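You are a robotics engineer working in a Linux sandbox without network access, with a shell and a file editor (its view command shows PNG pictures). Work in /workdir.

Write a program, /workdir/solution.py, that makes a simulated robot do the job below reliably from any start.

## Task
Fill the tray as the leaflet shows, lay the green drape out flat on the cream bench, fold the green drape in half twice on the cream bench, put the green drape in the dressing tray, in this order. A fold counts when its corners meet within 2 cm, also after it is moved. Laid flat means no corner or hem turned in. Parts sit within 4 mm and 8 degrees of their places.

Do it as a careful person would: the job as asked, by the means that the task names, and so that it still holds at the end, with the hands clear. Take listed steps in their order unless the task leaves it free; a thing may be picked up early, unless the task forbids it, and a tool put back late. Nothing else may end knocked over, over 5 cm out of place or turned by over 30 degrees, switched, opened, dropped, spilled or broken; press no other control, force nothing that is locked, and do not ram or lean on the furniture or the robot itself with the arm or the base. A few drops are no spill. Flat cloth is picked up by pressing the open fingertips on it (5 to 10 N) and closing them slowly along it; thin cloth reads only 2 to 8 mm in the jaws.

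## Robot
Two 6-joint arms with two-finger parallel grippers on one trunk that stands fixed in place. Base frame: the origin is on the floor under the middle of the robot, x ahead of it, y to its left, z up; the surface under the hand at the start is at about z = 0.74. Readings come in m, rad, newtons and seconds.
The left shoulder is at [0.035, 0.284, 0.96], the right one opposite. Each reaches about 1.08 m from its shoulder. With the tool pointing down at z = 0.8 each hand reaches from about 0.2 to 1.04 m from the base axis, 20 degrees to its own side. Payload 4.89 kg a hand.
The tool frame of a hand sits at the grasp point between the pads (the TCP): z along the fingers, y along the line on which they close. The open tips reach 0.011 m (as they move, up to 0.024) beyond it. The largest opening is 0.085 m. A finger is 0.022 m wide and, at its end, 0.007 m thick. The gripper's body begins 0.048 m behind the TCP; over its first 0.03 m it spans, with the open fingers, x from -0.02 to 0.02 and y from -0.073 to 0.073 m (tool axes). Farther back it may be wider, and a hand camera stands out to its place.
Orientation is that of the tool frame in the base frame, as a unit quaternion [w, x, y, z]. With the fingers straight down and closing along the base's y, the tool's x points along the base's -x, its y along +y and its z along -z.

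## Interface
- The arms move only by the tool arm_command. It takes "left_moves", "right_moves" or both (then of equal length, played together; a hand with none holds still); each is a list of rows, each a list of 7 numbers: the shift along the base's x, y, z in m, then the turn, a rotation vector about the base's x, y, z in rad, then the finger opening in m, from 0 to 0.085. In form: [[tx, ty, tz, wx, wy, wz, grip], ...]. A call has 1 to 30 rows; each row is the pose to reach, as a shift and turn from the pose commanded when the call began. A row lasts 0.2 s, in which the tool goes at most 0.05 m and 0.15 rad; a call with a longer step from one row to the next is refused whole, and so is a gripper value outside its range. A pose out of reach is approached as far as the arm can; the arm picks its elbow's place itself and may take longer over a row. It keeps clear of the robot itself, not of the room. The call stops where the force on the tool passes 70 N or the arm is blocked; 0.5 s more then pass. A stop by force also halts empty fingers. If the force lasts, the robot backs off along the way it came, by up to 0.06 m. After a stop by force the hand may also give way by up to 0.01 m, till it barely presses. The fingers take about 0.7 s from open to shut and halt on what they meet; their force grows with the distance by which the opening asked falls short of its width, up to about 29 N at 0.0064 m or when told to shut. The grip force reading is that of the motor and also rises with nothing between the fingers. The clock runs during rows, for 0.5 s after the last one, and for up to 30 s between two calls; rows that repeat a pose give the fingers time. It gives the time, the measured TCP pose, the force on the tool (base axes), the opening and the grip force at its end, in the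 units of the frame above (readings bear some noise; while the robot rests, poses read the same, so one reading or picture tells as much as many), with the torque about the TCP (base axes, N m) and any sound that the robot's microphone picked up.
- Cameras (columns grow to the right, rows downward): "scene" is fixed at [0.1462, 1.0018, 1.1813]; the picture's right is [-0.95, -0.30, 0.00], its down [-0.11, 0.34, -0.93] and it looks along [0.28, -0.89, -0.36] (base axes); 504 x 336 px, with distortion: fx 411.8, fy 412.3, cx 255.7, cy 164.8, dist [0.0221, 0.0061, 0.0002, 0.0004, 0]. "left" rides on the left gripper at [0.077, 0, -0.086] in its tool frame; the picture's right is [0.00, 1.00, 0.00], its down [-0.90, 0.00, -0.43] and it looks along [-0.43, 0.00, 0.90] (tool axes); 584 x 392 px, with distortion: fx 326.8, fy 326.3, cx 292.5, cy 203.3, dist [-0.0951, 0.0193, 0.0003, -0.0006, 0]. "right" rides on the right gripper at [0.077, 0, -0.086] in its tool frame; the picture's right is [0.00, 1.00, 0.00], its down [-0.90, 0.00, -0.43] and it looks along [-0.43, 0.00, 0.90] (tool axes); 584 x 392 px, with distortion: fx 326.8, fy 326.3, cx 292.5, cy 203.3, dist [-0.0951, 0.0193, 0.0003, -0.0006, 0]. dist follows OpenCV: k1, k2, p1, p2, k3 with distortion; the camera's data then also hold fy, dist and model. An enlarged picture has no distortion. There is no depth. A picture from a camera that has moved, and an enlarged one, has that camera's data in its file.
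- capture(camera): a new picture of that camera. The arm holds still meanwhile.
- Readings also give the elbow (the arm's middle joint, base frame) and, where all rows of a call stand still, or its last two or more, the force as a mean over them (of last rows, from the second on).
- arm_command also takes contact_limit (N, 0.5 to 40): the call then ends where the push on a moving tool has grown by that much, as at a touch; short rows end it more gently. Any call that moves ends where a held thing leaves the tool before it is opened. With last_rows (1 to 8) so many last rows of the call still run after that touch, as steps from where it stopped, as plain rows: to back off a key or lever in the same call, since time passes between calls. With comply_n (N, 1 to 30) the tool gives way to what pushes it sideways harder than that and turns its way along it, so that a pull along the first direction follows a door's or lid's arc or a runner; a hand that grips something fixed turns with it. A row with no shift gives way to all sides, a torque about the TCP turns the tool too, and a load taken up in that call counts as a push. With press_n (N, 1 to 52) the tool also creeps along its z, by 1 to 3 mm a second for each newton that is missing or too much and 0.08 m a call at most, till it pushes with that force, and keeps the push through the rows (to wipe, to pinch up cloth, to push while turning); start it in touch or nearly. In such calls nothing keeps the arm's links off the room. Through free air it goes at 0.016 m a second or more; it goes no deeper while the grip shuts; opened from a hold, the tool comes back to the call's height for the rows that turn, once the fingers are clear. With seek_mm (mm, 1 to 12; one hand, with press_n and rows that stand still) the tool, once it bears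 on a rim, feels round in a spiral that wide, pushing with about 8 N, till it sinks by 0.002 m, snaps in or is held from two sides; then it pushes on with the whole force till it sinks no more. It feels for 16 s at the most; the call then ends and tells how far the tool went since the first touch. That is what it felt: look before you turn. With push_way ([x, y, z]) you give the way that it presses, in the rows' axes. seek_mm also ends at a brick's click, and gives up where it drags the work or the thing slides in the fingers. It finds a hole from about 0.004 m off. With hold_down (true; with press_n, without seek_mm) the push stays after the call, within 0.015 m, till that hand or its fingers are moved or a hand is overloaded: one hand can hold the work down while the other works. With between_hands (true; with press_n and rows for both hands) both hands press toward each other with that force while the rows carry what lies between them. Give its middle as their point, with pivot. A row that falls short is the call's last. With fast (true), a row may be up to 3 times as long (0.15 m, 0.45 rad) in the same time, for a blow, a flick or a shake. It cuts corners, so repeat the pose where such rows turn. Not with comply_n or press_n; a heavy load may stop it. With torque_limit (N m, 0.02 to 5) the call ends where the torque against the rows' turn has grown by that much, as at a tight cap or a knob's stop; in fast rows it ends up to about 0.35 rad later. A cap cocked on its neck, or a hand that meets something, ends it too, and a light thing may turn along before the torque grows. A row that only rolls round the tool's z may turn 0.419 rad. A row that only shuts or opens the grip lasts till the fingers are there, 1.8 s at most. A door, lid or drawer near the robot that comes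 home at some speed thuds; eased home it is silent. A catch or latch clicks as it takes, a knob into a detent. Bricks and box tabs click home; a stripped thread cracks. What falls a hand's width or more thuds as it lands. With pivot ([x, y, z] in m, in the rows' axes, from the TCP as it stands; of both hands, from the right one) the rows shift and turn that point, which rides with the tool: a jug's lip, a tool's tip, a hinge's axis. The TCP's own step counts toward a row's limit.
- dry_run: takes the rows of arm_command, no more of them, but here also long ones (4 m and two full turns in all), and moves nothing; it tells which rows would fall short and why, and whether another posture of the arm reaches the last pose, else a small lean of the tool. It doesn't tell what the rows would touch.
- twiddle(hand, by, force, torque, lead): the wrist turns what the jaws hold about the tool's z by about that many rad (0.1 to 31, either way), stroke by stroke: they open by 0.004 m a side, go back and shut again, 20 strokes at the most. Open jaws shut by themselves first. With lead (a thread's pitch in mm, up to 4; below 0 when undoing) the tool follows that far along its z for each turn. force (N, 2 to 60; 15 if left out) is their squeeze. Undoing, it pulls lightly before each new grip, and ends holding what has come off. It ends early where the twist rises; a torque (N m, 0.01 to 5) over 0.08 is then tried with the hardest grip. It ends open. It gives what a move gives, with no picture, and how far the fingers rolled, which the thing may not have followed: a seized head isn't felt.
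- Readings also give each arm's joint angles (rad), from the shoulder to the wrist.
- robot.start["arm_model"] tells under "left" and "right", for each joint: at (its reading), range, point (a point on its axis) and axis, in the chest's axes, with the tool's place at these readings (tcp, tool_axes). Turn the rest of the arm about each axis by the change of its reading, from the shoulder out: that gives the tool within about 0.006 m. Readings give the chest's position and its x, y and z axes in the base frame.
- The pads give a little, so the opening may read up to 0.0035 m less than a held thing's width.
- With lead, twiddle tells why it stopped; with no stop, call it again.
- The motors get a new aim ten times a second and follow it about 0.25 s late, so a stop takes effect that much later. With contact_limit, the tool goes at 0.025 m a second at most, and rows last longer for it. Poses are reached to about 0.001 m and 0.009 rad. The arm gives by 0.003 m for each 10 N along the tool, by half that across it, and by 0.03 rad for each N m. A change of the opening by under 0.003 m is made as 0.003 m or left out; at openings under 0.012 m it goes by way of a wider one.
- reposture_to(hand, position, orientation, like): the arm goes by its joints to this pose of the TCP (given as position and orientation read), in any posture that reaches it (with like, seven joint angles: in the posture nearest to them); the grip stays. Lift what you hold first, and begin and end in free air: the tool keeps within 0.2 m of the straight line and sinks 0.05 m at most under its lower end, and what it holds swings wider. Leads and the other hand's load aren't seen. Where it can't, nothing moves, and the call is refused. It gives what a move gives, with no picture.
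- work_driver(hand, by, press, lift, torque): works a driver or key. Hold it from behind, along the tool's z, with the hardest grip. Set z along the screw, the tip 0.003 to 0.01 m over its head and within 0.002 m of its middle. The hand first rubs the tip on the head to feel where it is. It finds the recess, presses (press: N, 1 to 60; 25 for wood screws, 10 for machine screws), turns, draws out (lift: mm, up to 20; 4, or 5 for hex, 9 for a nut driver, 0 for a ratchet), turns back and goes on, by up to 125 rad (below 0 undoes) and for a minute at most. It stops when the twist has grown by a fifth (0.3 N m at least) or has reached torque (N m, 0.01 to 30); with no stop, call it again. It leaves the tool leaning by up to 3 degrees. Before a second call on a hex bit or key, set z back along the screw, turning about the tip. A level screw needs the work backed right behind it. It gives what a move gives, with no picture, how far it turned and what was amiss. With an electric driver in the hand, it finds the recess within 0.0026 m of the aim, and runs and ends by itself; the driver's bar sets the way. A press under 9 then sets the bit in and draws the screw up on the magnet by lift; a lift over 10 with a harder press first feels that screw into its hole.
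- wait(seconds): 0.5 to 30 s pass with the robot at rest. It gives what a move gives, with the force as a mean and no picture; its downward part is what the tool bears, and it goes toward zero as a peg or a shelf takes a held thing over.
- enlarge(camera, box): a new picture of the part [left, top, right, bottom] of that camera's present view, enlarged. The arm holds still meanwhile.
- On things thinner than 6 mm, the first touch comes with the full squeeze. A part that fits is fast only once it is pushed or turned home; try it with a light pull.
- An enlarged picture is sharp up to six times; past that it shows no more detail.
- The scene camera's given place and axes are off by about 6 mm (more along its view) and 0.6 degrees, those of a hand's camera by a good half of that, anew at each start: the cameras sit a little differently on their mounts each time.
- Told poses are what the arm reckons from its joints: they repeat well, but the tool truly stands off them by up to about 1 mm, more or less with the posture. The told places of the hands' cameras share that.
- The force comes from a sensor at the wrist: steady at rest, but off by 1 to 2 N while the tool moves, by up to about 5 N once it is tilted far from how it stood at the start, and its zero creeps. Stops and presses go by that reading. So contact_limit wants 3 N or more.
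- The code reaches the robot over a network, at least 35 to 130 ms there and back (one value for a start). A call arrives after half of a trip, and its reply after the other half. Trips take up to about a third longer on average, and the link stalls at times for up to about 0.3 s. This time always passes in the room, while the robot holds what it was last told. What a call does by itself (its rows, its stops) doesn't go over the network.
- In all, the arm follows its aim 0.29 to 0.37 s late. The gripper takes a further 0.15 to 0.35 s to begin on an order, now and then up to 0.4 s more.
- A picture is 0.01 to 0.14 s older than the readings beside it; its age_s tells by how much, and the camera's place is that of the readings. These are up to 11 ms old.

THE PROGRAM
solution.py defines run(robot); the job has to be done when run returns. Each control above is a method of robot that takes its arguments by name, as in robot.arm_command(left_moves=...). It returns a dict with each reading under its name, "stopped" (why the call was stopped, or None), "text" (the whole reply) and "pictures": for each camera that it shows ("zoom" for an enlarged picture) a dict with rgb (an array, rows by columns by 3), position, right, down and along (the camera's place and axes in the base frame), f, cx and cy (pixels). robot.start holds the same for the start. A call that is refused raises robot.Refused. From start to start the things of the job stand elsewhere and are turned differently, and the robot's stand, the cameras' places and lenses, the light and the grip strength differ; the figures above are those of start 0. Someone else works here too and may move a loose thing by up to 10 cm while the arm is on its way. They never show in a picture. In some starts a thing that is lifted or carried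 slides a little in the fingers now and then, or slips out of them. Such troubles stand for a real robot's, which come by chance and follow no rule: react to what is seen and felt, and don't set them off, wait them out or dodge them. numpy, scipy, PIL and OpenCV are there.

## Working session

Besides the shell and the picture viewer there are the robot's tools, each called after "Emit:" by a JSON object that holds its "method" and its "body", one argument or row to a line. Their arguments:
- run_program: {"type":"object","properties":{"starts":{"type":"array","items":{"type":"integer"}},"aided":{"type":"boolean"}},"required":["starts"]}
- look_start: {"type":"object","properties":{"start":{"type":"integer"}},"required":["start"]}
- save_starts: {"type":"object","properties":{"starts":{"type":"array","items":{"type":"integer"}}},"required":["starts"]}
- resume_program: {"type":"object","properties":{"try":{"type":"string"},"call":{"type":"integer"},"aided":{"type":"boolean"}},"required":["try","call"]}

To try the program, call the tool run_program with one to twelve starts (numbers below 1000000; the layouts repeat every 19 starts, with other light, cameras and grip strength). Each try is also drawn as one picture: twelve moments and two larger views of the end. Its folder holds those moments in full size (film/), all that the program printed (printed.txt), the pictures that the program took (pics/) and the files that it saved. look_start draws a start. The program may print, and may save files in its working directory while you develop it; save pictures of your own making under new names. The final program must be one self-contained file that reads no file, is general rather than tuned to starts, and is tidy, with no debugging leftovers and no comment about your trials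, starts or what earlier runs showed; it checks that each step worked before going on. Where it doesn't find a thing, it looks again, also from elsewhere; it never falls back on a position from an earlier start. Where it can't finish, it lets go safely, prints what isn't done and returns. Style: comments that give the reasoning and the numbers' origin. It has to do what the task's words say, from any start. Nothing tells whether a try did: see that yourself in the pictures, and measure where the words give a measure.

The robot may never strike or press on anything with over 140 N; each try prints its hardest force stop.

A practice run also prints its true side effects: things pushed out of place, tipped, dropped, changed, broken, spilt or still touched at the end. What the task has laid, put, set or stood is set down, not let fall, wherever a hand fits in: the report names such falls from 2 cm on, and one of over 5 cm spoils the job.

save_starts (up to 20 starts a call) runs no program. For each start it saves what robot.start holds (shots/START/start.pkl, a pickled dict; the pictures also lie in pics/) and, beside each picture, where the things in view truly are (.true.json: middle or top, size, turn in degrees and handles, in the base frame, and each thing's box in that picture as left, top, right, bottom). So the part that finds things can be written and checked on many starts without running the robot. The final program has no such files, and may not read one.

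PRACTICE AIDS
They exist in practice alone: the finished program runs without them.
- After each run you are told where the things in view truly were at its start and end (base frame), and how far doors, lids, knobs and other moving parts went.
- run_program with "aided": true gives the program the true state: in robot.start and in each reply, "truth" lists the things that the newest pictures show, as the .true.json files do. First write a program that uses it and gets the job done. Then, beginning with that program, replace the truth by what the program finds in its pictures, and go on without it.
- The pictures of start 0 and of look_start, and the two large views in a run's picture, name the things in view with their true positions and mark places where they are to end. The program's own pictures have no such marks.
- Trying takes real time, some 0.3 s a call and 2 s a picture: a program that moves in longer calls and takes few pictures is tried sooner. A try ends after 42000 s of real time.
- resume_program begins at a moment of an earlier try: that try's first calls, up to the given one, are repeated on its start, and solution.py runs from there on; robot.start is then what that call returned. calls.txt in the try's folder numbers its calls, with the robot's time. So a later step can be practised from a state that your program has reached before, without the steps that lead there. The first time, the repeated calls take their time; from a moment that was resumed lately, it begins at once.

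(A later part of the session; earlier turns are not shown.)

```bash
cd /workdir; cat dev/build.sh dev/probe.py dev/track.py dev/batchA.py dev/xs.sh dev/x_steps.py; nproc; free -g
```

```text
#!/bin/bash
# build.sh [extra dev files]: solution.py = src/*.py + extras
cd /workdir; cat src/*.py "$@" > solution.py; python3 -c "import ast;ast.parse(open('solution.py').read())"


# ================= dev probe (not part of the final program)
import time as _time
_T0=_time.time(); _TR={}
def _truth(name): return [t for t in _TR.get('last',[]) if name in t['name']]
def _safe(f,*a,**k):
    try: f(*a,**k)
    except Exception as e: log('probe error',repr(e))
def _wrap(cls,name,after=None,before=None):
    f=getattr(cls,name)
    def g(self,*a,**k):
        if before: _safe(before,self,*a,**k)
        r=f(self,*a,**k)
        if after: _safe(after,self,r,*a,**k)
        return r
    setattr(cls,name,g)
class _Spy:
    def __init__(s,r): s._r=r; s.n=0; s.start=r.start; s.Refused=r.Refused; _TR['last']=r.start.get('truth',[]); _TR['spy']=s; s.t=0
    def __getattr__(s,k):
        f=getattr(s._r,k)
        def g(**a):
            o=f(**a); s.n+=1; s.t=o.get('time',s.t)
            if k=='capture' and 'truth' in o: _TR['last']=o['truth']
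            if k=='arm_command' and o['stopped'] and 'as much as' not in o['stopped']: log('STOP',o['stopped'][:110],o['left_grip_width'],o['right_grip_width'])
            if k=='arm_command' and 'out of reach' in o['text']: log('SHORT',[l[:230] for l in o['text'].split('\n') if 'out of reach' in l])
            if k=='arm_command' and 'press_n' in a: _TR.setdefault('press',[]).append([(h[0],round(o[h+'_ft_force'][2],1),round(o[h+'_position'][2]*1000-740,1),round(o[h+'_grip_width']*1000,1)) for h in HANDS if h+'_moves' in a])
            if k=='dry_run' and 'short' in o['text']: log('dry',o['text'][:130])
            return o
        return g
def log(*a):
    with open('log.txt','a') as f: _print('[%d %.0fs]'%(_TR['spy'].n,_TR['spy'].t),*a,file=f)
_print=print
def print(*a): log('>>',*a)
_run=run
def run(robot):
    try: _run(_Spy(robot))
    except Exception as e:
        import traceback; log(traceback.format_exc()); _print('CRASH',repr(e)[:100])
    finally: log('END t',_TR['spy'].t,'real',int(_time.time()-_T0))
mm=lambda v:np.round(np.array(v,float)*1000,1).tolist()
def _near(name,xy):
    T=_truth(name.split()[1 if 'pot' in name else 0]); return min(T,key=lambda t:distance(t['centre'][:2],xy)) if T else None
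def _a(s,r): log('tray',s.tray.middle.round(4),round(s.tray.yaw,2),'front',round(s.front,3),'mount',np.degrees(s.eyes['right'].mount[:3]).round(2),mm(s.eyes['right'].mount[3:]))
_wrap(Bench,'get_bearings',_a)
def _a(s,r,part,xy):
    p=np.array(s.arms.state['right_position']); t=_near(part.name,p[:2]); log('picked',part.name,'err',t and mm(p[:2]-t['centre'][:2]),s.arms.width('right'),'yaw',s.arms.aim['right'][3].round())
_wrap(Filler,'pick',_a)
_wrap(Filler,'lower',lambda s,r,part,xy,g:log('lowered',mm(r),'off',mm(s.arms.state['right_position'][:2]-xy),'vs tray',mm(xy-s.bench.tray.at(part.hole))))
def _a(s,r,pic,part,hole):
    t=_near(part.name,hole); log('seated',r,t and (mm(t['centre'][:2]-hole),t['centre'][2],t['tilt']))
_wrap(Filler,'seated',_a)
def _dr():
    t=_truth('green drape'); return t[0] if t else None
def _pairs(c):
    c=np.array(c); D=sorted(distance(c[i],c[j]) for i in range(4) for j in range(i)); return [int(d*1000) for d in D]
def _a(s,o):
    d=_dr(); _TR['n']=_TR.get('n',0)+1; f=s.bench.front; y=s.bench.tray.middle[1]
    im=o.patch.rgb[:,:,::-1].astype(np.uint8).copy()
    if s.stage in ('kite','open'):
        for pr in s.pairs(o)[:1]:
            for i,col in zip(pr,((0,255,255),(255,255,0))): cv2.circle(im,tuple(int(v) for v in o.patch.index(o.at(i))[::-1]),9,col,2)
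    import pickle; pickle.dump(dict(rgb=o.patch.rgb.astype(np.uint8),seen=o.patch.seen,low=o.patch.low,tint=s.bench.eyes['left'].bench_tint,front=f,tray=s.bench.tray.middle,truth=d),open('top%02d.pkl'%_TR['n'],'wb'))
    im=cv2.resize(im[30:600,(0 if o.middle[1]<y+.2 else 390):][::-1,::-1][:,-730:],None,fx=.5,fy=.5,interpolation=cv2.INTER_AREA)
    y0=y-.25+(0 if o.middle[1]<y+.2 else .39)+.73
    if d:
        for k,c in enumerate(d['own_corners']):
            q=(int((y0-c[1])*500),int((f+.52-c[0])*500)); cv2.circle(im,q,1,(0,0,255),-1); cv2.putText(im,str(k),(q[0]+3,q[1]-3),0,0.4,(0,0,255))
    cv2.imwrite('top%02d_%d.png'%(_TR['n'],_TR['spy'].n),im)
    log('VIEW',_TR['n'],s.stage,'area %.2f'%(o.area/SIDE**2),'sides',[int(v*1000) for v in o.sides()],'flaw',int(o.flaw()*1000),'shear',round(o.shear()*1000,1),d and ('open',d['lies_open'],'dist',_pairs(d['own_corners'])))
_wrap(Draper,'view',_a)
_wrap(Draper,'learn_left_camera',lambda s,r:log('left mount',np.degrees(s.bench.eyes['left'].mount[:3]).round(2),mm(s.bench.eyes['left'].mount[3:])))
def _b(s,hands,least):
    log('pinch',s.stage,{h:(mm(s.arms.width(h)),int(s.arms.aim[h][YAW]),s.arms.aim[h][TILT].round().tolist()) for h in hands}); log('   press',_TR.pop('press',None))
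_wrap(Draper,'check_grip',None,_b)
def _b(s,hung,*a):
    if not _TR.get('aided') or hung['left'][2]>1.05: return
    [s.bench.eyes[h].look() for h in HANDS]; d=_dr(); log('hung',[mm(s.arms.width(h)) for h in HANDS],'span',mm(hung['left'][1]-hung['right'][1]),d and d['own_corners'])
_wrap(Draper,'draw_on',None,_b)
_wrap(Bench,'__init__',lambda s,r,robot:_TR.update(aided='truth' in robot.start))

_wrap(Draper,'clearance',lambda s,r,f:log('clearance',mm(r),_dr() and mm(min(c[2] for c in _dr()['own_corners'])-BENCH)))
def _a(s,r,t,*a):
    if not r: log('  not possible',{h:(None if q is None else q[:6].round(2).tolist()) for h,q in t.items()})
_wrap(Draper,'possible',_a)



# ---- dev: follow the true corners through folds and packing; take close-ups
import pickle as _pk
def _corners(s,tag):
    if not _TR.get('aided'): return
    for h in HANDS:
        _TR['last']=[]; s.bench.eyes[h].look()
        if _dr(): break
    else:
        s.arms.robot.capture(camera='scene')
    d=_dr(); log('TRACK',tag,d and d['own_corners'],[mm(s.arms.width(h)) for h in HANDS],[at_tips(s.arms.aim[h])[:3].round(4).tolist() for h in HANDS])
def _mode(name):
    f=getattr(Draper,name)
    def g(s,*a,**k):
        _TR['mode']=name
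        try: return f(s,*a,**k)
        finally: _TR['mode']=None
    setattr(Draper,name,g)
for _n in ('fold_across','fold_along','pack'): _mode(_n)
_on=lambda:_TR.get('mode')
_wrap(Draper,'level',lambda s,r,*a:_on() and _corners(s,_on()+' down'))
_wrap(Draper,'check_grip',None,lambda s,*a:_on() and _corners(s,_on()+' shut'))
_wrap(Draper,'hang',lambda s,r,*a:_on() and _corners(s,_on()+' hung'))
_wrap(Draper,'release',None,lambda s,*a:_on() and _corners(s,_on()+' laid'))
def _closeups(s,o):
    if s.stage not in ('quartered','packed') or o.area>.3*SIDE**2 or globals().get('P',{}).get('noclose'): return
    eye=s.bench.eyes['right']; s.bench.park('left'); box=o.box(); out=[]; c=box[0]; z=BENCH+.008
    def zoom(pic,xy,half):
        u=pic.pixels(xy,z); k=half*pic.shot['f']/np.linalg.norm(np.append(xy,z)-pic.shot['position'])
        b=[max(0,int(u[0]-1.5*k)),max(0,int(u[1]-k)),min(584,int(u[0]+1.5*k)),min(392,int(u[1]+k))]
        return s.arms.robot.enlarge(camera='right',box=b)['pictures']['zoom']
    for name,xy,h,yaw,pitch in (('top',box.mean(0)-[.01,0],.29,0,-22),('diag',c-.09*toward(55),.15,55,10),('low',c-.15*toward(55),.16,55,3)):
        try: pic=eye.look_from(xy,BENCH+h,yaw,pitch)
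        except Snag as e: log('closeup',e); continue
        out.append((name,pic.shot,zoom(pic,c+.015,.045)))
    _pk.dump(dict(stage=s.stage,views=out,truth=_dr(),mount=eye.mount,tint=eye.bench_tint,box=box,tray=s.bench.tray.middle,front=s.bench.front),open('close%02d.pkl'%_TR['n'],'wb'))
_wrap(Draper,'view',_closeups)


ROUNDS=28
def _a(s,o):
    if s.stage=='packed': s.stage='heap'
_wrap(Draper,'view',_a)
#!/bin/bash
cd /workdir; (cat src/*.py; echo "P=$1"; cat dev/probe.py ${2:-dev/x_steps.py}) > solution.py; python3 -c "import ast;ast.parse(open('solution.py').read())"


def _snap(d,tag):
    S=_TR.setdefault('snap',[]); a=d.arms; ims=[]
    for h in ('right','left'):
        cx=int(a.robot.start['pictures'][h]['cx']) if 'pictures' in a.robot.start and h in a.robot.start['pictures'] else 292
        if h=='right' or P.get('both'): ims.append(cv2.resize(a.robot.enlarge(camera=h,box=[cx-90,175,cx+90,295])['pictures']['zoom']['rgb'][:,:,::-1],(360,240),interpolation=cv2.INTER_AREA)[::-1,::-1])
    d.bench.eyes['right'].look(); c=np.array(_dr()['own_corners'])
    if 'order' not in _TR:
        o=np.argsort(-c[:,1]); _TR['order']=sorted(o[:2],key=lambda i:-c[i,2])+sorted(o[2:],key=lambda i:c[i,2]); _TR['c0']=c[_TR['order']]
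        y=at_tips(a.aim['right'])[1]; log('STEP aim-T %.1f aim-B %.1f'%(1000*(y-_TR['c0'][[0,3],1].mean()),1000*(y-_TR['c0'][[1,2],1].mean())))
    up=np.round((c[_TR['order']]-_TR['c0'])[:,1]*[-1e3,-1e3,1e3,1e3]).astype(int).tolist()
    txt='%s %s %s'%(tag,[mm(a.width(h)) for h in HANDS],up); log('STEP',txt,'tips',[round(1000*(at_tips(a.aim[h])[2]-BENCH),1) for h in HANDS])
    im=np.vstack(ims).astype(float); im=np.clip(im*110/max(np.percentile(im[...,1],70),1),0,255).astype(np.uint8).copy(); cv2.putText(im,txt,(3,14),0,.42,(0,255,255)); S.append(im)
    T=S+[S[0]*0]*(-len(S)%5); cv2.imwrite('steps.png',np.vstack([np.hstack(T[i:i+5]) for i in range(0,len(T),5)]))
def _run(robot):
    bench = Bench(robot)
    bench.tray=Tray(np.array([0.7252,-0.2243]),-0.71); bench.front=0.449
    bench.eyes['left'].mount=np.r_[np.radians([-0.12,-0.17,-0.03]),np.array([2.0,-1.3,-0.3])/1000]
    d = Draper(bench); d.stage='halved'; a=d.arms; aim=a.aim; d.still_there=lambda *k:True
    log('STEP',P); outline=d.view()
    near, far = outline.middle_line(0, 3, 1, 2); along=unit(far-near)
    near=near+P['aim']*turned(along,90); far=far+P.get('aim2',0)*turned(along,90)
    T={'left':d.pinch_pose('left',far-P.get('il',.016)*along,heading(along),-12),'right':d.pinch_pose('right',near+P.get('ir',.016)*along,heading(along),12)}
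    for st in P['steps'].split():
        k,v=st[0],[float(x)/1000 for x in st[1:].rstrip('!').split(',') if x]
        if k=='d': d.touch_down(outline,T,v[0],v[1]*1000)
        if k=='c': a.grip(HANDS,v[0],rows=int(v[1]*1000),**d.press)
        if k=='s': a.grip(HANDS,0)
        if k=='u': a.move({h:[changed(aim[h],rise=v[0])] for h in HANDS},step=v[1])
        if k=='o': a.grip(HANDS,v[0],rows=int(v[1]*1000))
        if k=='p': d.press['press_n']=v[0]*1000; a.move({h:[aim[h]]*int(v[1]*1000) for h in HANDS},**d.press)
        if k=='h': _TR['hung']=d.hang(d.lane()[0],SIDE/2)
        if k=='l': d.draw_on(_TR['hung'],bench.front+.22,.014)
        if k in 'hl':
            [bench.eyes[h].look() for h in HANDS if not (h=='right' and _dr())]; c=np.array(_dr()['own_corners'])[_TR['order']]
            log('STEP',k,[mm(a.width(h)) for h in HANDS],np.round((c-c[0])[1:,[2,1] if k=='h' else [0,1]]*1000).astype(int).tolist(),'D',int(1000*max(distance(p,q) for p in c for q in c)))
        elif st.endswith('!'): _snap(d,st[:-1])
2
               total        used        free      shared  buff/cache   available
Mem:               3           0           3           0           0           3
Swap:              0           0           0
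```

```bash
cd /workdir; ls -lt dev | head -100; ls runs; ls *.md 2>/dev/null
```

```text
total 556
-rwxr-xr-x 1 agent agent   169 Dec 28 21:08 xs.sh
-rw-r--r-- 1 agent agent  3023 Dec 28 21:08 x_steps.py
-rw-r--r-- 1 agent agent  1151 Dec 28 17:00 t22.py
-rw-r--r-- 1 agent agent    90 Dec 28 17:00 batchA.py
-rw-r--r-- 1 agent agent  2079 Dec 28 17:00 track.py
-rw-r--r-- 1 agent agent  5341 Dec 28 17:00 probe.py
drwxr-xr-x 2 agent agent  4096 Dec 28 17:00 src_032
-rw-r--r-- 1 agent agent  1012 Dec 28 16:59 leaf.py
-rw-r--r-- 1 agent agent 25143 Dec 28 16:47 x_50.py
-rw-r--r-- 1 agent agent  1559 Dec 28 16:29 tk.py
-rw-r--r-- 1 agent agent   634 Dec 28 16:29 x_pack.py
-rw-r--r-- 1 agent agent   979 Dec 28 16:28 c2.py
-rw-r--r-- 1 agent agent   591 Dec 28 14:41 x_fold2.py
-rw-r--r-- 1 agent agent 24431 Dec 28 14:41 x_50_s.py
-rw-r--r-- 1 agent agent  1052 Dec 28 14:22 x_dry.py
-rw-r--r-- 1 agent agent 24216 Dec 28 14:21 x_50_mid.py
-rw-r--r-- 1 agent agent  1688 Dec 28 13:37 close.py
-rwxr-xr-x 1 agent agent   303 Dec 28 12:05 xb.sh
-rw-r--r-- 1 agent agent  1455 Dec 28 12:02 t21.py
-rw-r--r-- 1 agent agent   986 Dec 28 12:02 t20.py
-rw-r--r-- 1 agent agent  1574 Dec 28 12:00 t19.py
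-rw-r--r-- 1 agent agent 66772 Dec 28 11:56 sol_032.py
-rw-r--r-- 1 agent agent  1277 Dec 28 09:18 t13.py
-rw-r--r-- 1 agent agent  1238 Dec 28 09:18 rounds.py
-rw-r--r-- 1 agent agent  1188 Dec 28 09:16 t18.py
-rw-r--r-- 1 agent agent  1289 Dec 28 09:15 t17.py
-rw-r--r-- 1 agent agent  1049 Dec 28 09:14 t16.py
-rw-r--r-- 1 agent agent  1348 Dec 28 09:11 t15.py
-rw-r--r-- 1 agent agent  1137 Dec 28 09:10 crop.py
-rw-r--r-- 1 agent agent 64113 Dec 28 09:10 sol_031.py
-rw-r--r-- 1 agent agent   242 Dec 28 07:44 skip.py
-rw-r--r-- 1 agent agent  1006 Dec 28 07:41 t14.py
-rw-r--r-- 1 agent agent  1037 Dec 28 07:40 last.py
-rw-r--r-- 1 agent agent 62036 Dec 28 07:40 sol_030.py
-rw-r--r-- 1 agent agent  1197 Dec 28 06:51 t12.py
-rw-r--r-- 1 agent agent  1417 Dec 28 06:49 t11.py
-rw-r--r-- 1 agent agent   938 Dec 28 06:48 t10.py
-rw-r--r-- 1 agent agent  1051 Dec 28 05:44 t9.py
-rw-r--r-- 1 agent agent   893 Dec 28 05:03 tops.py
-rw-r--r-- 1 agent agent  1442 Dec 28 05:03 t8.py
-rw-r--r-- 1 agent agent   866 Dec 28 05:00 t7.py
-rwxr-xr-x 1 agent agent   182 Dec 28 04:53 build.sh
-rw-r--r-- 1 agent agent  2366 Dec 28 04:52 t6.py
-rw-r--r-- 1 agent agent   748 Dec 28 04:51 t5.py
-rw-r--r-- 1 agent agent   869 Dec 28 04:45 t4.py
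-rw-r--r-- 1 agent agent  1834 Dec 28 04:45 t3.py
-rw-r--r-- 1 agent agent  2021 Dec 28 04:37 e18.py
-rw-r--r-- 1 agent agent 15729 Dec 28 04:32 lib.py
-rw-r--r-- 1 agent agent  1462 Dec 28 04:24 e17.py
-rw-r--r-- 1 agent agent  2181 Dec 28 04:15 e16.py
-rw-r--r-- 1 agent agent   753 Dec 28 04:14 show2.py
-rw-r--r-- 1 agent agent   978 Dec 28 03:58 e15.py
-rw-r--r-- 1 agent agent  1376 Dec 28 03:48 e14.py
-rw-r--r-- 1 agent agent   640 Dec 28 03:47 show.py
-rw-r--r-- 1 agent agent  2007 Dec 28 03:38 e13.py
-rw-r--r-- 1 agent agent  1132 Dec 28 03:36 e12.py
-rw-r--r-- 1 agent agent  1417 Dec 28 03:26 e11.py
-rw-r--r-- 1 agent agent  1000 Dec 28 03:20 e10.py
-rw-r--r-- 1 agent agent  1088 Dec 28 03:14 e9.py
-rw-r--r-- 1 agent agent   416 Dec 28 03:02 t2.py
-rw-r--r-- 1 agent agent  1401 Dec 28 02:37 e8.py
-rw-r--r-- 1 agent agent  2150 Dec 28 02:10 e6.py
-rw-r--r-- 1 agent agent   756 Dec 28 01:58 e7.py
-rwxr-xr-x 1 agent agent   254 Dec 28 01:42 tops.sh
-rw-r--r-- 1 agent agent  2571 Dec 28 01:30 e5.py
-rw-r--r-- 1 agent agent   830 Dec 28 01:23 e4.py
-rw-r--r-- 1 agent agent  3024 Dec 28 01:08 base.py
-rw-r--r-- 1 agent agent  2267 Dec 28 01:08 e3.py
-rw-r--r-- 1 agent agent   683 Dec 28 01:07 t1.py
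-rw-r--r-- 1 agent agent  1457 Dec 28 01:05 cam.py
-rw-r--r-- 1 agent agent   994 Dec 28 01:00 e2.py
-rw-r--r-- 1 agent agent   590 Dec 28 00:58 e1.py
-rw-r--r-- 1 agent agent   847 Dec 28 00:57 mont.py
002_start1
003_start0
004_start0
005_start7
005_start8
006_start8
007_start8
008_start10
008_start4
008_start8
008_start9
009_start10
009_start15
009_start4
009_start8
009_start9
010_start10
010_start15
010_start4
010_start8
011_start10
011_start4
011_start8
011_start9
012_start8
013_start8
014_start8
015_start8
016_start8
017_start8
018_start8
019_start8
020_start8
021_start8
022_start8
023_start8
024_start8
025_start19
025_start20
025_start21
025_start22
025_start24
025_start25
025_start26
025_start30
025_start31
025_start32
025_start33
025_start34
026_start7
027_start7
028_start7
029_start38
029_start39
029_start40
029_start41
029_start42
029_start43
029_start44
029_start46
030_start47
030_start48
030_start49
030_start50
030_start53
030_start57
030_start59
030_start60
030_start63
030_start64
031_start65
031_start66
031_start67
031_start68
031_start69
031_start70
031_start72
031_start81
031_start82
031_start83
032_start100
032_start101
032_start102
032_start84
032_start87
032_start89
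032_start91
032_start95
032_start96
032_start97
033_start89
034_start89
035_start89
036_start89
037_start89
038_start89
039_start89
040_start89
041_start89
042_start89
043_start89
044_start89
045_start89
046_start89
047_start89
048_start89
049_start89
050_start89
051_start109
051_start111
051_start112
051_start113
051_start114
051_start117
051_start119
051_start120
051_start121
051_start123
051_start125
051_start129
052_start89
```

```bash
cd /workdir; for f in dev/e8.py dev/e10.py dev/e11.py dev/e12.py dev/e13.py dev/e14.py dev/e15.py dev/e16.py dev/e17.py dev/e18.py; do echo "=== $f"; cat $f; done | head -260
```

```text
=== dev/e8.py
def run(robot):
    b=R(robot); b.c=np.array([0.823,0.021]); front=b.c[0]-0.365; cy=b.c[1]
    b.go('left',[0.6,0.45,1.1],ori(0))
    for c,t,z in (([0.563,0.042],[0.7135,-0.3375],0.782),([0.552,-0.042],[0.8045,-0.3285],0.795)):
        b.path({'right':[(P(c,0.88),ori(0),0.07),(P(c,z),),(None,None,0)]})
        b.path({'right':[(P(c,z+0.095),),(P(t,z+0.095),),(P(t,z+0.005),)]}); b.go('right',None,None,b.w('right')+0.016); b.go('right',P(t,0.92))
    b.go('right',[0.5,-0.15,1.0])
    b.view('left',[front+0.08,cy+0.26],1.3,tag='begin'); c=corners(b)
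    L,Rr=c[2],c[3]; e=unit(L-Rr); n=np.array([e[1],-e[0]])
    y=pinch4(b,{'left':(L-0.032*e+0.013*n,ang(n)),'right':(Rr+0.032*e+0.013*n,ang(n))},pics=True)
    xe=front+0.03; ys={'left':cy+0.39,'right':cy+0.09}; S=0.385
    b.path({h:[(P(b.pos(h)+[0.1,0,0],0.95),),(P([xe+S+0.06,ys[h]],ZB+S+0.04),ori(0))] for h in ys},step=0.04)
    s=taut(b,0.36)-0.004; ys['left']=ys['right']+s
    prof=[(S+0.02,S+0.022),(S-0.07,S-0.03),(0.03,0.055),(0,0.028)]
    b.path({h:[(P([xe+x,ys[h]],ZB+z),ori(0)) for x,z in prof] for h in ys},step=0.035)
    b.cap('left'); b.cap('right')
    b.path({h:[(P(b.pos(h),ZB+0.026),),(None,None,0.052)] for h in ys},gstep=0.018)
    b.cap('left'); b.cap('right')
    b.path({h:[(P(b.pos(h),0.9),)] for h in ys})
    b.go('right',[0.5,-0.15,1.0],ori(0))
    b.view('left',[front+0.08,cy+0.26],1.3,tag='flat'); b.rep('end')
=== dev/e10.py
def run(robot):
    b=R(robot); b.c=np.array([0.823,0.021]); front=b.c[0]-0.365; cy=b.c[1]; b.rep('begin'); b.g={'left':0,'right':0}
    tl=np.array([0.465+0.028,0.412]); tr=np.array([0.466+0.045,0.102])
    for t in (-55,-50,-45,-40,-35):
        tx=dry(b,'left',*tipat(tl,ZB+0.012,175,t)); print(t,tx[:300])
        if 'short by' not in tx: break
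    b.path({'left':[tipat(tl+[0.02,0],ZB+0.04,175,t),tipat(tl,ZB+0.012,175,t)],'right':[tipat(tr+[0.02,0],ZB+0.035,0,16),tipat(tr,ZB+0.012,0,16)]},step=0.02); b.rep('over')
    b.cap('left'); b.cap('right'); print(drape(b.seen)['own_corners'])
    b.path({h:[(None,None,0.05)] for h in BASE},gstep=0.017)
    b.cap('left'); b.cap('right'); print(drape(b.seen)['own_corners'])
    b.path({h:[(b.pos(h)+[0,0,0.06],)] for h in BASE})
    b.cap('left'); b.cap('right'); print(drape(b.seen)['own_corners'])
    b.go('right',[0.5,-0.15,1.0],ori(0)); b.go('left',[0.6,0.35,1.05],ori(90))
    b.view('left',[front+0.04,cy+0.26],1.3,tag='fold1'); b.rep('end')
=== dev/e11.py
def fold_lay(b,starts,yaws,d,L=0.196,travel=0.26,zend=0.034):
    b.path({h:[(P(b.pos(h),ZB+L+0.035),),(P(starts[h],ZB+L+0.035),),(None,),(None,)] for h in starts},step=0.03)
    b.cap('scene'); [b.cap(h) for h in starts]; print('hang',drape(b.seen)['own_corners'],[(b.w(h),b.last[h+'_ft_force']) for h in starts])
    prof=[(0.04,L),(0.10,L-0.04),(travel-0.03,zend+0.015),(travel,zend)]
    b.path({h:[(P(starts[h]+d*s,ZB+z),) for s,z in prof] for h in starts},step=0.03)
    [b.cap(h) for h in starts]
    b.path({h:[(None,None,0.05),(b.pos(h)+[0,0,0.06],)] for h in starts},gstep=0.017)
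    [b.cap(h) for h in starts]
def run(robot):
    b=R(robot); b.c=np.array([0.823,0.021]); front=b.c[0]-0.365; cy=b.c[1]
    b.cap('left'); c=corners(b)
    FL,FR,NL,NR=c[1],c[0],c[2],c[3]; ml=(FL+NL)/2; mr=(FR+NR)/2; e=unit(ml-mr)
    pinch5(b,{'left':(ml-0.016*e,-90,0),'right':(mr+0.016*e,90,0)},pics=True); print(drape(b.seen)['own_corners'])
    fold_lay(b,{h:np.array([front+0.03,b.pos(h)[1]]) for h in BASE},None,np.array([1,0]))
    b.go('right',[0.5,-0.15,1.0],ori(0))
    b.view('left',[front+0.08,cy+0.26],1.3,tag='fold1'); b.rep('fold1'); c=corners(b)
    m=c.mean(0)+[0.095,0]
    pinch5(b,{'left':(m,0,0)},pics=True,force=9); print(drape(b.seen)['own_corners'])
    fold_lay(b,{'left':np.array([front+0.15,cy+0.30])},None,np.array([0,-1]))
    b.view('left',[front+0.08,cy+0.26],1.3,tag='fold2'); b.rep('fold2')
=== dev/e12.py
def dry2(b,tg):
    a={h+'_moves':[[*map(float,p-b.pos(h)),*map(float,(r*b.rot(h).inv()).as_rotvec()),0.06] for p,r in v] for h,v in tg.items()}
    t=b.r.dry_run(**a)['text']; return 'ok' if 'every row' in t and 'short' not in t else t[:150].replace('would fall short','')
def run(robot):
    b=R(robot); b.c=np.array([0.823,0.021]); front=b.c[0]-0.365; cy=b.c[1]
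    b.path({'left':[([0.55,0.4,0.95],ori(-45))],'right':[([0.55,0.0,0.95],ori(45))]})
    for m in ([0.47,0.15],[0.47,0.3],[0.57,0.25],[0.67,0.3]):
      for a in (180,165,150,0,15,30):
        for t in (0,15):
            e=dirv(a); m=np.array(m); yl=wrap(a-180); yr=a
            tg={'left':[tipat(m+0.08*e+[0,0.05],0.85,yl,t),tipat(m+0.08*e,0.745,yl,t)],'right':[tipat(m-0.08*e-[0,0.05],0.85,yr,t),tipat(m-0.08*e,0.745,yr,t)]}
            r=dry2(b,tg); print(m,a,t,r)
            if r=='ok': break
    for x in (0.34,0.32,0.30):
      for y in (0.0,0.1):
        for z in (0.81,0.97,1.17):
          print(x,y,z,dry2(b,{'left':[(P([x,y+0.35],z),ori(-90))],'right':[(P([x,y],z),ori(90))]}),dry2(b,{'left':[(P([x,y+0.35],z),ori(0))],'right':[(P([x,y],z),ori(0))]}))
=== dev/e13.py
def draw(b,ys,oris,front,xend,L,z0=ZB,ztip=0.011,rim=None):
    # lift, hang in front of the edge, draw away over it
    T=lambda h,x,z:tipat([x,ys[h]],z,*oris[h])
    b.path({h:[T(h,front-0.035,ZB+L+0.03),T(h,front-0.035,ZB+L+0.03)] for h in ys},step=0.03)
    [b.cap(h) for h in ys]; print('hang',drape(b.seen)['own_corners'],[(b.w(h),b.last[h+'_ft_force']) for h in ys])
    b.path({h:[T(h,front-0.035,ZB+0.06),T(h,front+0.03,ZB+0.04),T(h,xend-0.03,z0+0.03),T(h,xend,z0+ztip)] for h in ys},step=0.03)
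    [b.cap(h) for h in ys]
    b.path({h:[(None,None,0.05),(b.pos(h)+[0,0,0.06],)] for h in ys},gstep=0.017)
def run(robot):
    b=R(robot); b.c=np.array([0.823,0.021]); front=b.c[0]-0.365; cy=b.c[1]
    b.cap('left'); c=corners(b)
    FL,FR,NL,NR=c[1],c[0],c[2],c[3]; ml=(FL+NL)/2; mr=(FR+NR)/2; e=unit(ml-mr)
    pinch5(b,{'left':(ml-0.016*e,-90,0),'right':(mr+0.016*e,90,0)}); s=np.linalg.norm(b.pos('left')-b.pos('right'))
    b.path({h:[(P(b.pos(h),ZB+0.23),)] for h in BASE},step=0.03)
    draw(b,{'right':cy,'left':cy+s},{'left':(-90,0),'right':(90,0)},front,front+0.2,0.18)
    b.go('right',[0.5,-0.15,1.0],ori(0))
    b.view('left',[front+0.04,cy+0.2],1.3,tag='fold1'); b.rep('fold1'); c=corners(b)
    near=c.mean(0); e=unit(c[2]-c[3]); n=np.array([e[1],-e[0]]); far=near+0.19*n; y=ang(n)
    pinch5(b,{'left':(far-0.010*n,y,-14),'right':(near+0.012*n,y,14)},pics=True,force=9,opening=0.064,rows=14); print(drape(b.seen)['own_corners'])
    tip=lambda h,t:b.pos(h)+b.rot(h).apply([0.011*np.sign(t),0,0.023])
    l,r=tip('left',-1),tip('right',1); m=(l+r)[:2]/2; s=np.linalg.norm(l-r)
    way=lambda sg:[tipat(m+sg*s/2*dirv(a),ZB+0.21,a,-14*sg) for a in (y,y+(90-y)/3,y+(90-y)*2/3,90)]
    b.path({'left':way(1),'right':way(-1)},step=0.03)
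    draw(b,{'right':cy+0.01,'left':cy+0.01+s},{'left':(90,-14),'right':(90,14)},front,front+0.2,0.18,ztip=0.014)
    [b.cap(h) for h in BASE]
    b.go('right',[0.5,-0.15,1.0],ori(0))
    b.view('left',[front+0.04,cy+0.2],1.3,tag='fold2'); b.rep('fold2')
=== dev/e14.py

def run(robot):
    b=R(robot); b.c=np.array([0.823,0.021]); front=b.c[0]-0.365; cy=b.c[1]; b.g={'left':0,'right':0}; h='right'; b.rep('begin')
    p,r=b.pos(h),b.rot(h); tipp=p+r.apply([0.011,0,0.023])
    def turned(v): q=Rot.from_rotvec(np.radians(v)); return (tipp+q.apply(p-tipp)+[0,0,0.002],q*r)
    tests={'lateral':[(p+r.apply([0,0.005,0])+[0,0,0.002],),(p+r.apply([0,-0.005,0])+[0,0,0.002],),(p,)],
           'resqueeze':[(None,None,0.02),(None,None,0)],
           'twist':[turned([0,0,15]),turned([0,0,-15]),(p,r)],
           'roll':[turned([10,0,0]),turned([-10,0,0]),(p,r)],
           'along':[(p+[-0.006,0,0.004],),(p,)]}
    for k,v in tests.items():
        b.path({h:v+[(None,)]*2}); print(k,b.w(h),b.last['time'])
        if b.w(h)<0.006: break
    b.cap('right'); y=-2
    tip=lambda h,t:b.pos(h)+b.rot(h).apply([0.011*np.sign(t),0,0.023])
    l,r=tip('left',-1),tip('right',1); m=(l+r)[:2]/2; s=np.linalg.norm(l-r)
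    if b.w(h)>0.006: return
    way=lambda sg:[tipat(m+sg*s/2*dirv(a),ZB+0.21,a,-14*sg) for a in (y,y+(90-y)/3,y+(90-y)*2/3,90)]
    b.path({'left':way(1),'right':way(-1)},step=0.03)
    draw(b,{'right':cy+0.01,'left':cy+0.01+s},{'left':(90,-14),'right':(90,14)},front,front+0.2,0.18,ztip=0.014)
    [b.cap(h) for h in BASE]
    b.go('right',[0.5,-0.15,1.0],ori(0))
    b.view('left',[front+0.04,cy+0.2],1.3,tag='fold2'); b.rep('fold2')
=== dev/e15.py
def run(robot):
    b=R(robot); b.c=np.array([0.823,0.021]); front=b.c[0]-0.365; cy=b.c[1]; h='right'
    b.go('left',[0.5,0.55,1.1])
    tests=[(0.20,0.046,0),(0.09,0.055,0),(0.31,0.055,20),(0.145,0.046,20),(0.255,0.064,20),(0.20,0.075,0),(0.09,0.064,-20),(0.31,0.05,0)]
    for y,op,yaw in tests:
        b.go(h,[front+0.06,y,0.9],ori(0)); pic=b.cap(h)
        T=Top(pic,(front-0.02,front+0.12,y-0.08,y+0.08),z=0.744); q=T.pts[np.abs(T.pts[:,1]-y)<0.004]; x=q[:,0].min()
        pinch5(b,{h:(np.array([x+0.010+0.03*abs(np.sin(np.radians(yaw))),y]),yaw,12)},force=9,opening=op,rows=int(op/0.0045)+1,level=2)
        p=b.pos(h); b.path({h:[(p+[0,0,0.05],),(None,),(None,)]},step=0.02); b.cap(h); print('TEST',y,op,yaw,b.w(h))
        b.go(h,p+[0,0,0.003],step=0.02); b.path({h:[(None,None,op+0.008)]},gstep=0.02,press_n=4,push_way=[0,0,-1]); b.go(h,b.pos(h)+[0,0,0.04])
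    b.go('right',[0.5,-0.15,1.0],ori(0))
    b.view('left',[front+0.04,cy+0.2],1.3,tag='end'); b.rep('end')
=== dev/e16.py
def run(robot):
    b=R(robot); b.c=np.array([0.823,0.021]); front=b.c[0]-0.365; cy=b.c[1]
    b.cap('left'); c=corners(b)
    near=c.mean(0); e=unit(c[2]-c[3]); n=np.array([e[1],-e[0]]); far=near+0.19*n; y=ang(n)
    pinch5(b,{'left':(far-0.012*n,y,-12),'right':(near+0.012*n,y,12)},force=9,opening=0.048,rows=12); print(drape(b.seen)['own_corners'])
    tip=lambda h,t:b.pos(h)+b.rot(h).apply([0.011*np.sign(t),0,0.023])
    l,r=tip('left',-1),tip('right',1); m=(l+r)[:2]/2; s=np.linalg.norm(l-r)
    way=lambda sg:[tipat(m+sg*s/2*dirv(a),ZB+0.21,a,-12*sg) for a in (y,y+(90-y)/3,y+(90-y)*2/3,90)]
    b.path({h:[(b.pos(h)+[0,0,0.18],)] for h in BASE},step=0.03)
    b.path({'left':way(1),'right':way(-1)},step=0.03)
    draw(b,{'right':cy+0.01,'left':cy+0.01+s},{'left':(90,-12),'right':(90,12)},front,front+0.21,0.18,ztip=0.014)
    [b.cap(h) for h in BASE]
    b.go('right',[0.5,-0.15,1.0],ori(0))
    pic=b.view('left',[front+0.04,cy+0.15],1.25,tag='fold2'); b.rep('fold2')
    T=Top(pic,(front-0.02,front+0.3,cy-0.1,cy+0.3),z=0.748); q=T.pts
    FL=q[np.argmax(q@[1,1])]; FR=q[np.argmax(q@[1,-1])]; e=unit(FL-FR); n=np.array([e[1],-e[0]]); y=ang(e); print(FL,FR)
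    pinch5(b,{'left':(FL-0.02*e-0.036*n,y-180,0),'right':(FR+0.02*e-0.036*n,y,0)},force=9,opening=0.05,rows=12,pics=True,zs=ZB+0.006); print(drape(b.seen)['own_corners'])
    s=np.linalg.norm(b.pos('left')-b.pos('right')); ty=cy-0.185; rim=front+0.13; L=0.145
    ys={'left':ty+s/2,'right':ty-s/2}; yw={'left':-90,'right':90}; T=lambda h,x,z:tipat([x,ys[h]],z,yw[h],0)
    b.path({h:[(b.pos(h)+[0,0,L+0.05],),T(h,rim-0.02,ZB+L+0.05),T(h,rim-0.02,ZB+L+0.05)] for h in BASE},step=0.03)
    [b.cap(h) for h in ys]; print('hang',drape(b.seen)['own_corners'],[b.w(h) for h in ys])
    r=L-0.02
    b.path({h:[T(h,rim+r*np.cos(a),0.762+r*np.sin(a)) for a in np.radians([98,75,55,35,15])]+[T(h,rim+0.16,0.775),T(h,rim+0.195,0.758)] for h in BASE},step=0.025)
    [b.cap(h) for h in ys]
    b.path({h:[(None,None,0.055),(b.pos(h)+[0,0,0.08],)] for h in ys},gstep=0.017)
    [b.cap(h) for h in ys]
    b.go('left',[0.55,0.3,1.05],ori(0)); b.c=b.c-[0,0.3]
    b.view('right',[front+0.12,ty],1.2,tag='tray'); b.rep('end')
=== dev/e17.py
def run(robot):
    b=R(robot); b.c=np.array([0.823,0.021]); front=b.c[0]-0.365; cy=b.c[1]
    pic=b.cap('left'); c0=np.array(drape(b.seen)['own_corners'])
    T=Top(pic,(front-0.02,front+0.3,cy-0.1,cy+0.3),z=0.748); q=T.pts
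    FL=q[np.argmax(q@[1,1])]; FR=q[np.argmax(q@[1,-1])]; e=unit(FL-FR); n=np.array([e[1],-e[0]]); y=ang(e); print(FL,FR)
    pinch5(b,{'left':(FL-0.032*e-0.062*n,y-180,0),'right':(FR+0.018*e-0.062*n,y,0)},force=10,opening=0.056,rows=13,pics=True,zs=ZB+0.006,level=4); print('take-up',(np.array(drape(b.seen)['own_corners'])-c0).round(3).tolist())
    s=np.linalg.norm(b.pos('left')-b.pos('right')); ty=cy-0.185-0.007; rim=front+0.13; L=0.115
    ys={'left':ty+s/2,'right':ty-s/2}; yw={'left':-90,'right':90}; T=lambda h,x,z:tipat([x,ys[h]],z,yw[h],0)
    b.path({h:[(b.pos(h)+[0,0,L+0.07],),T(h,rim-0.02,ZB+L+0.07),T(h,rim-0.02,ZB+L+0.07)] for h in BASE},step=0.03)
    [b.cap(h) for h in ys]; print('hang',drape(b.seen)['own_corners'],[b.w(h) for h in ys])
    r=L-0.02
    b.path({h:[T(h,rim+r*np.cos(a),0.762+r*np.sin(a)) for a in np.radians([105,80,55,35,15])]+[T(h,rim+0.175,0.78),T(h,rim+0.173,0.757)] for h in BASE},step=0.025)
    [b.cap(h) for h in ys]; print('laid',drape(b.seen)['own_corners'])
    b.path({h:[(None,None,0.06),(b.pos(h)+[0,0,0.08],)] for h in ys},gstep=0.017)
    [b.cap(h) for h in ys]
    b.go('left',[0.55,0.3,1.05],ori(0)); b.c=b.c-[0,0.3]
    b.view('right',[front+0.12,ty],1.2,tag='tray'); b.rep('end')
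=== dev/e18.py
def run(robot):
    b=R(robot); b.c=np.array([0.823,0.021]); front=b.c[0]-0.365; cy=b.c[1]
    pic=b.cap('left'); c0=np.array(drape(b.seen)['own_corners'])
    T=Top(pic,(front-0.02,front+0.3,cy-0.1,cy+0.3),z=0.748); q=T.pts
    FL=q[np.argmax(q@[1,1])]; FR=q[np.argmax(q@[1,-1])]; e=unit(FL-FR); n=np.array([e[1],-e[0]]); y=ang(e); print(FL,FR)
    op=0.044; tab=0.031; roll=Rot.from_rotvec(P(e,0)*np.radians(4))
    tg={'left':(FL-0.032*e-tab*n,roll*ori(y-180)),'right':(FR+0.018*e-tab*n,roll*ori(y))}
    at=lambda h,w,z:P(tg[h][0]+n*w/2,z)-tg[h][1].apply([0,0,0.021])
    b.path({h:[(at(h,op,ZB+0.07),tg[h][1],op),(at(h,op,ZB+0.016),),(None,)] for h in tg})
    b.path({h:[(None,)]*5 for h in tg},press_n=8,push_way=[0,0,-1]); b.rep('pressed'); print([b.last[h+'_ft_torque'] for h in tg])
    [b.cap(h) for h in tg]
    for w0,w1 in ((op,0.024),(0.024,0)):
        ws=np.linspace(w0,w1,7)[1:]
        b.path({h:[(b.pos(h)-P(n,0)*(w0-max(w,0.006))/2,None,w) for w in ws]+[(None,)] for h in tg},press_n=8,push_way=[0,0,-1]); b.rep('closing')
        [b.cap(h) for h in tg]; print('take-up',(np.array(drape(b.seen)['own_corners'])-c0).round(3).tolist())
    s=np.linalg.norm(b.pos('left')-b.pos('right')); ty=cy-0.185-0.007; rim=front+0.13; L=0.165
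    ys={'left':ty+s/2,'right':ty-s/2}; yw={'left':-90,'right':90}; T=lambda h,x,z:tipat([x,ys[h]],z,yw[h],0)
    b.path({h:[(b.pos(h)+[0,0,L+0.07],),T(h,rim-0.02,ZB+L+0.07),T(h,rim-0.02,ZB+L+0.07)] for h in BASE},step=0.03)
    [b.cap(h) for h in ys]; print('hang',drape(b.seen)['own_corners'],[b.w(h) for h in ys])
    r=L-0.025
    b.path({h:[T(h,rim+r*np.cos(a),0.762+r*np.sin(a)) for a in np.radians([110,80,55,35,15])]+[T(h,rim+0.175,0.775),T(h,rim+0.2,0.758)] for h in BASE},step=0.025)
    print('laid',drape(b.seen)['own_corners'])
    b.path({h:[(None,None,0.06),(b.pos(h)+[0,0,0.08],)] for h in ys},gstep=0.017)
    [b.cap(h) for h in ys]
    b.go('left',[0.55,0.3,1.05],ori(0)); b.c=b.c-[0,0.3]
    b.view('right',[front+0.12,ty],1.2,tag='tray'); b.rep('end')
```

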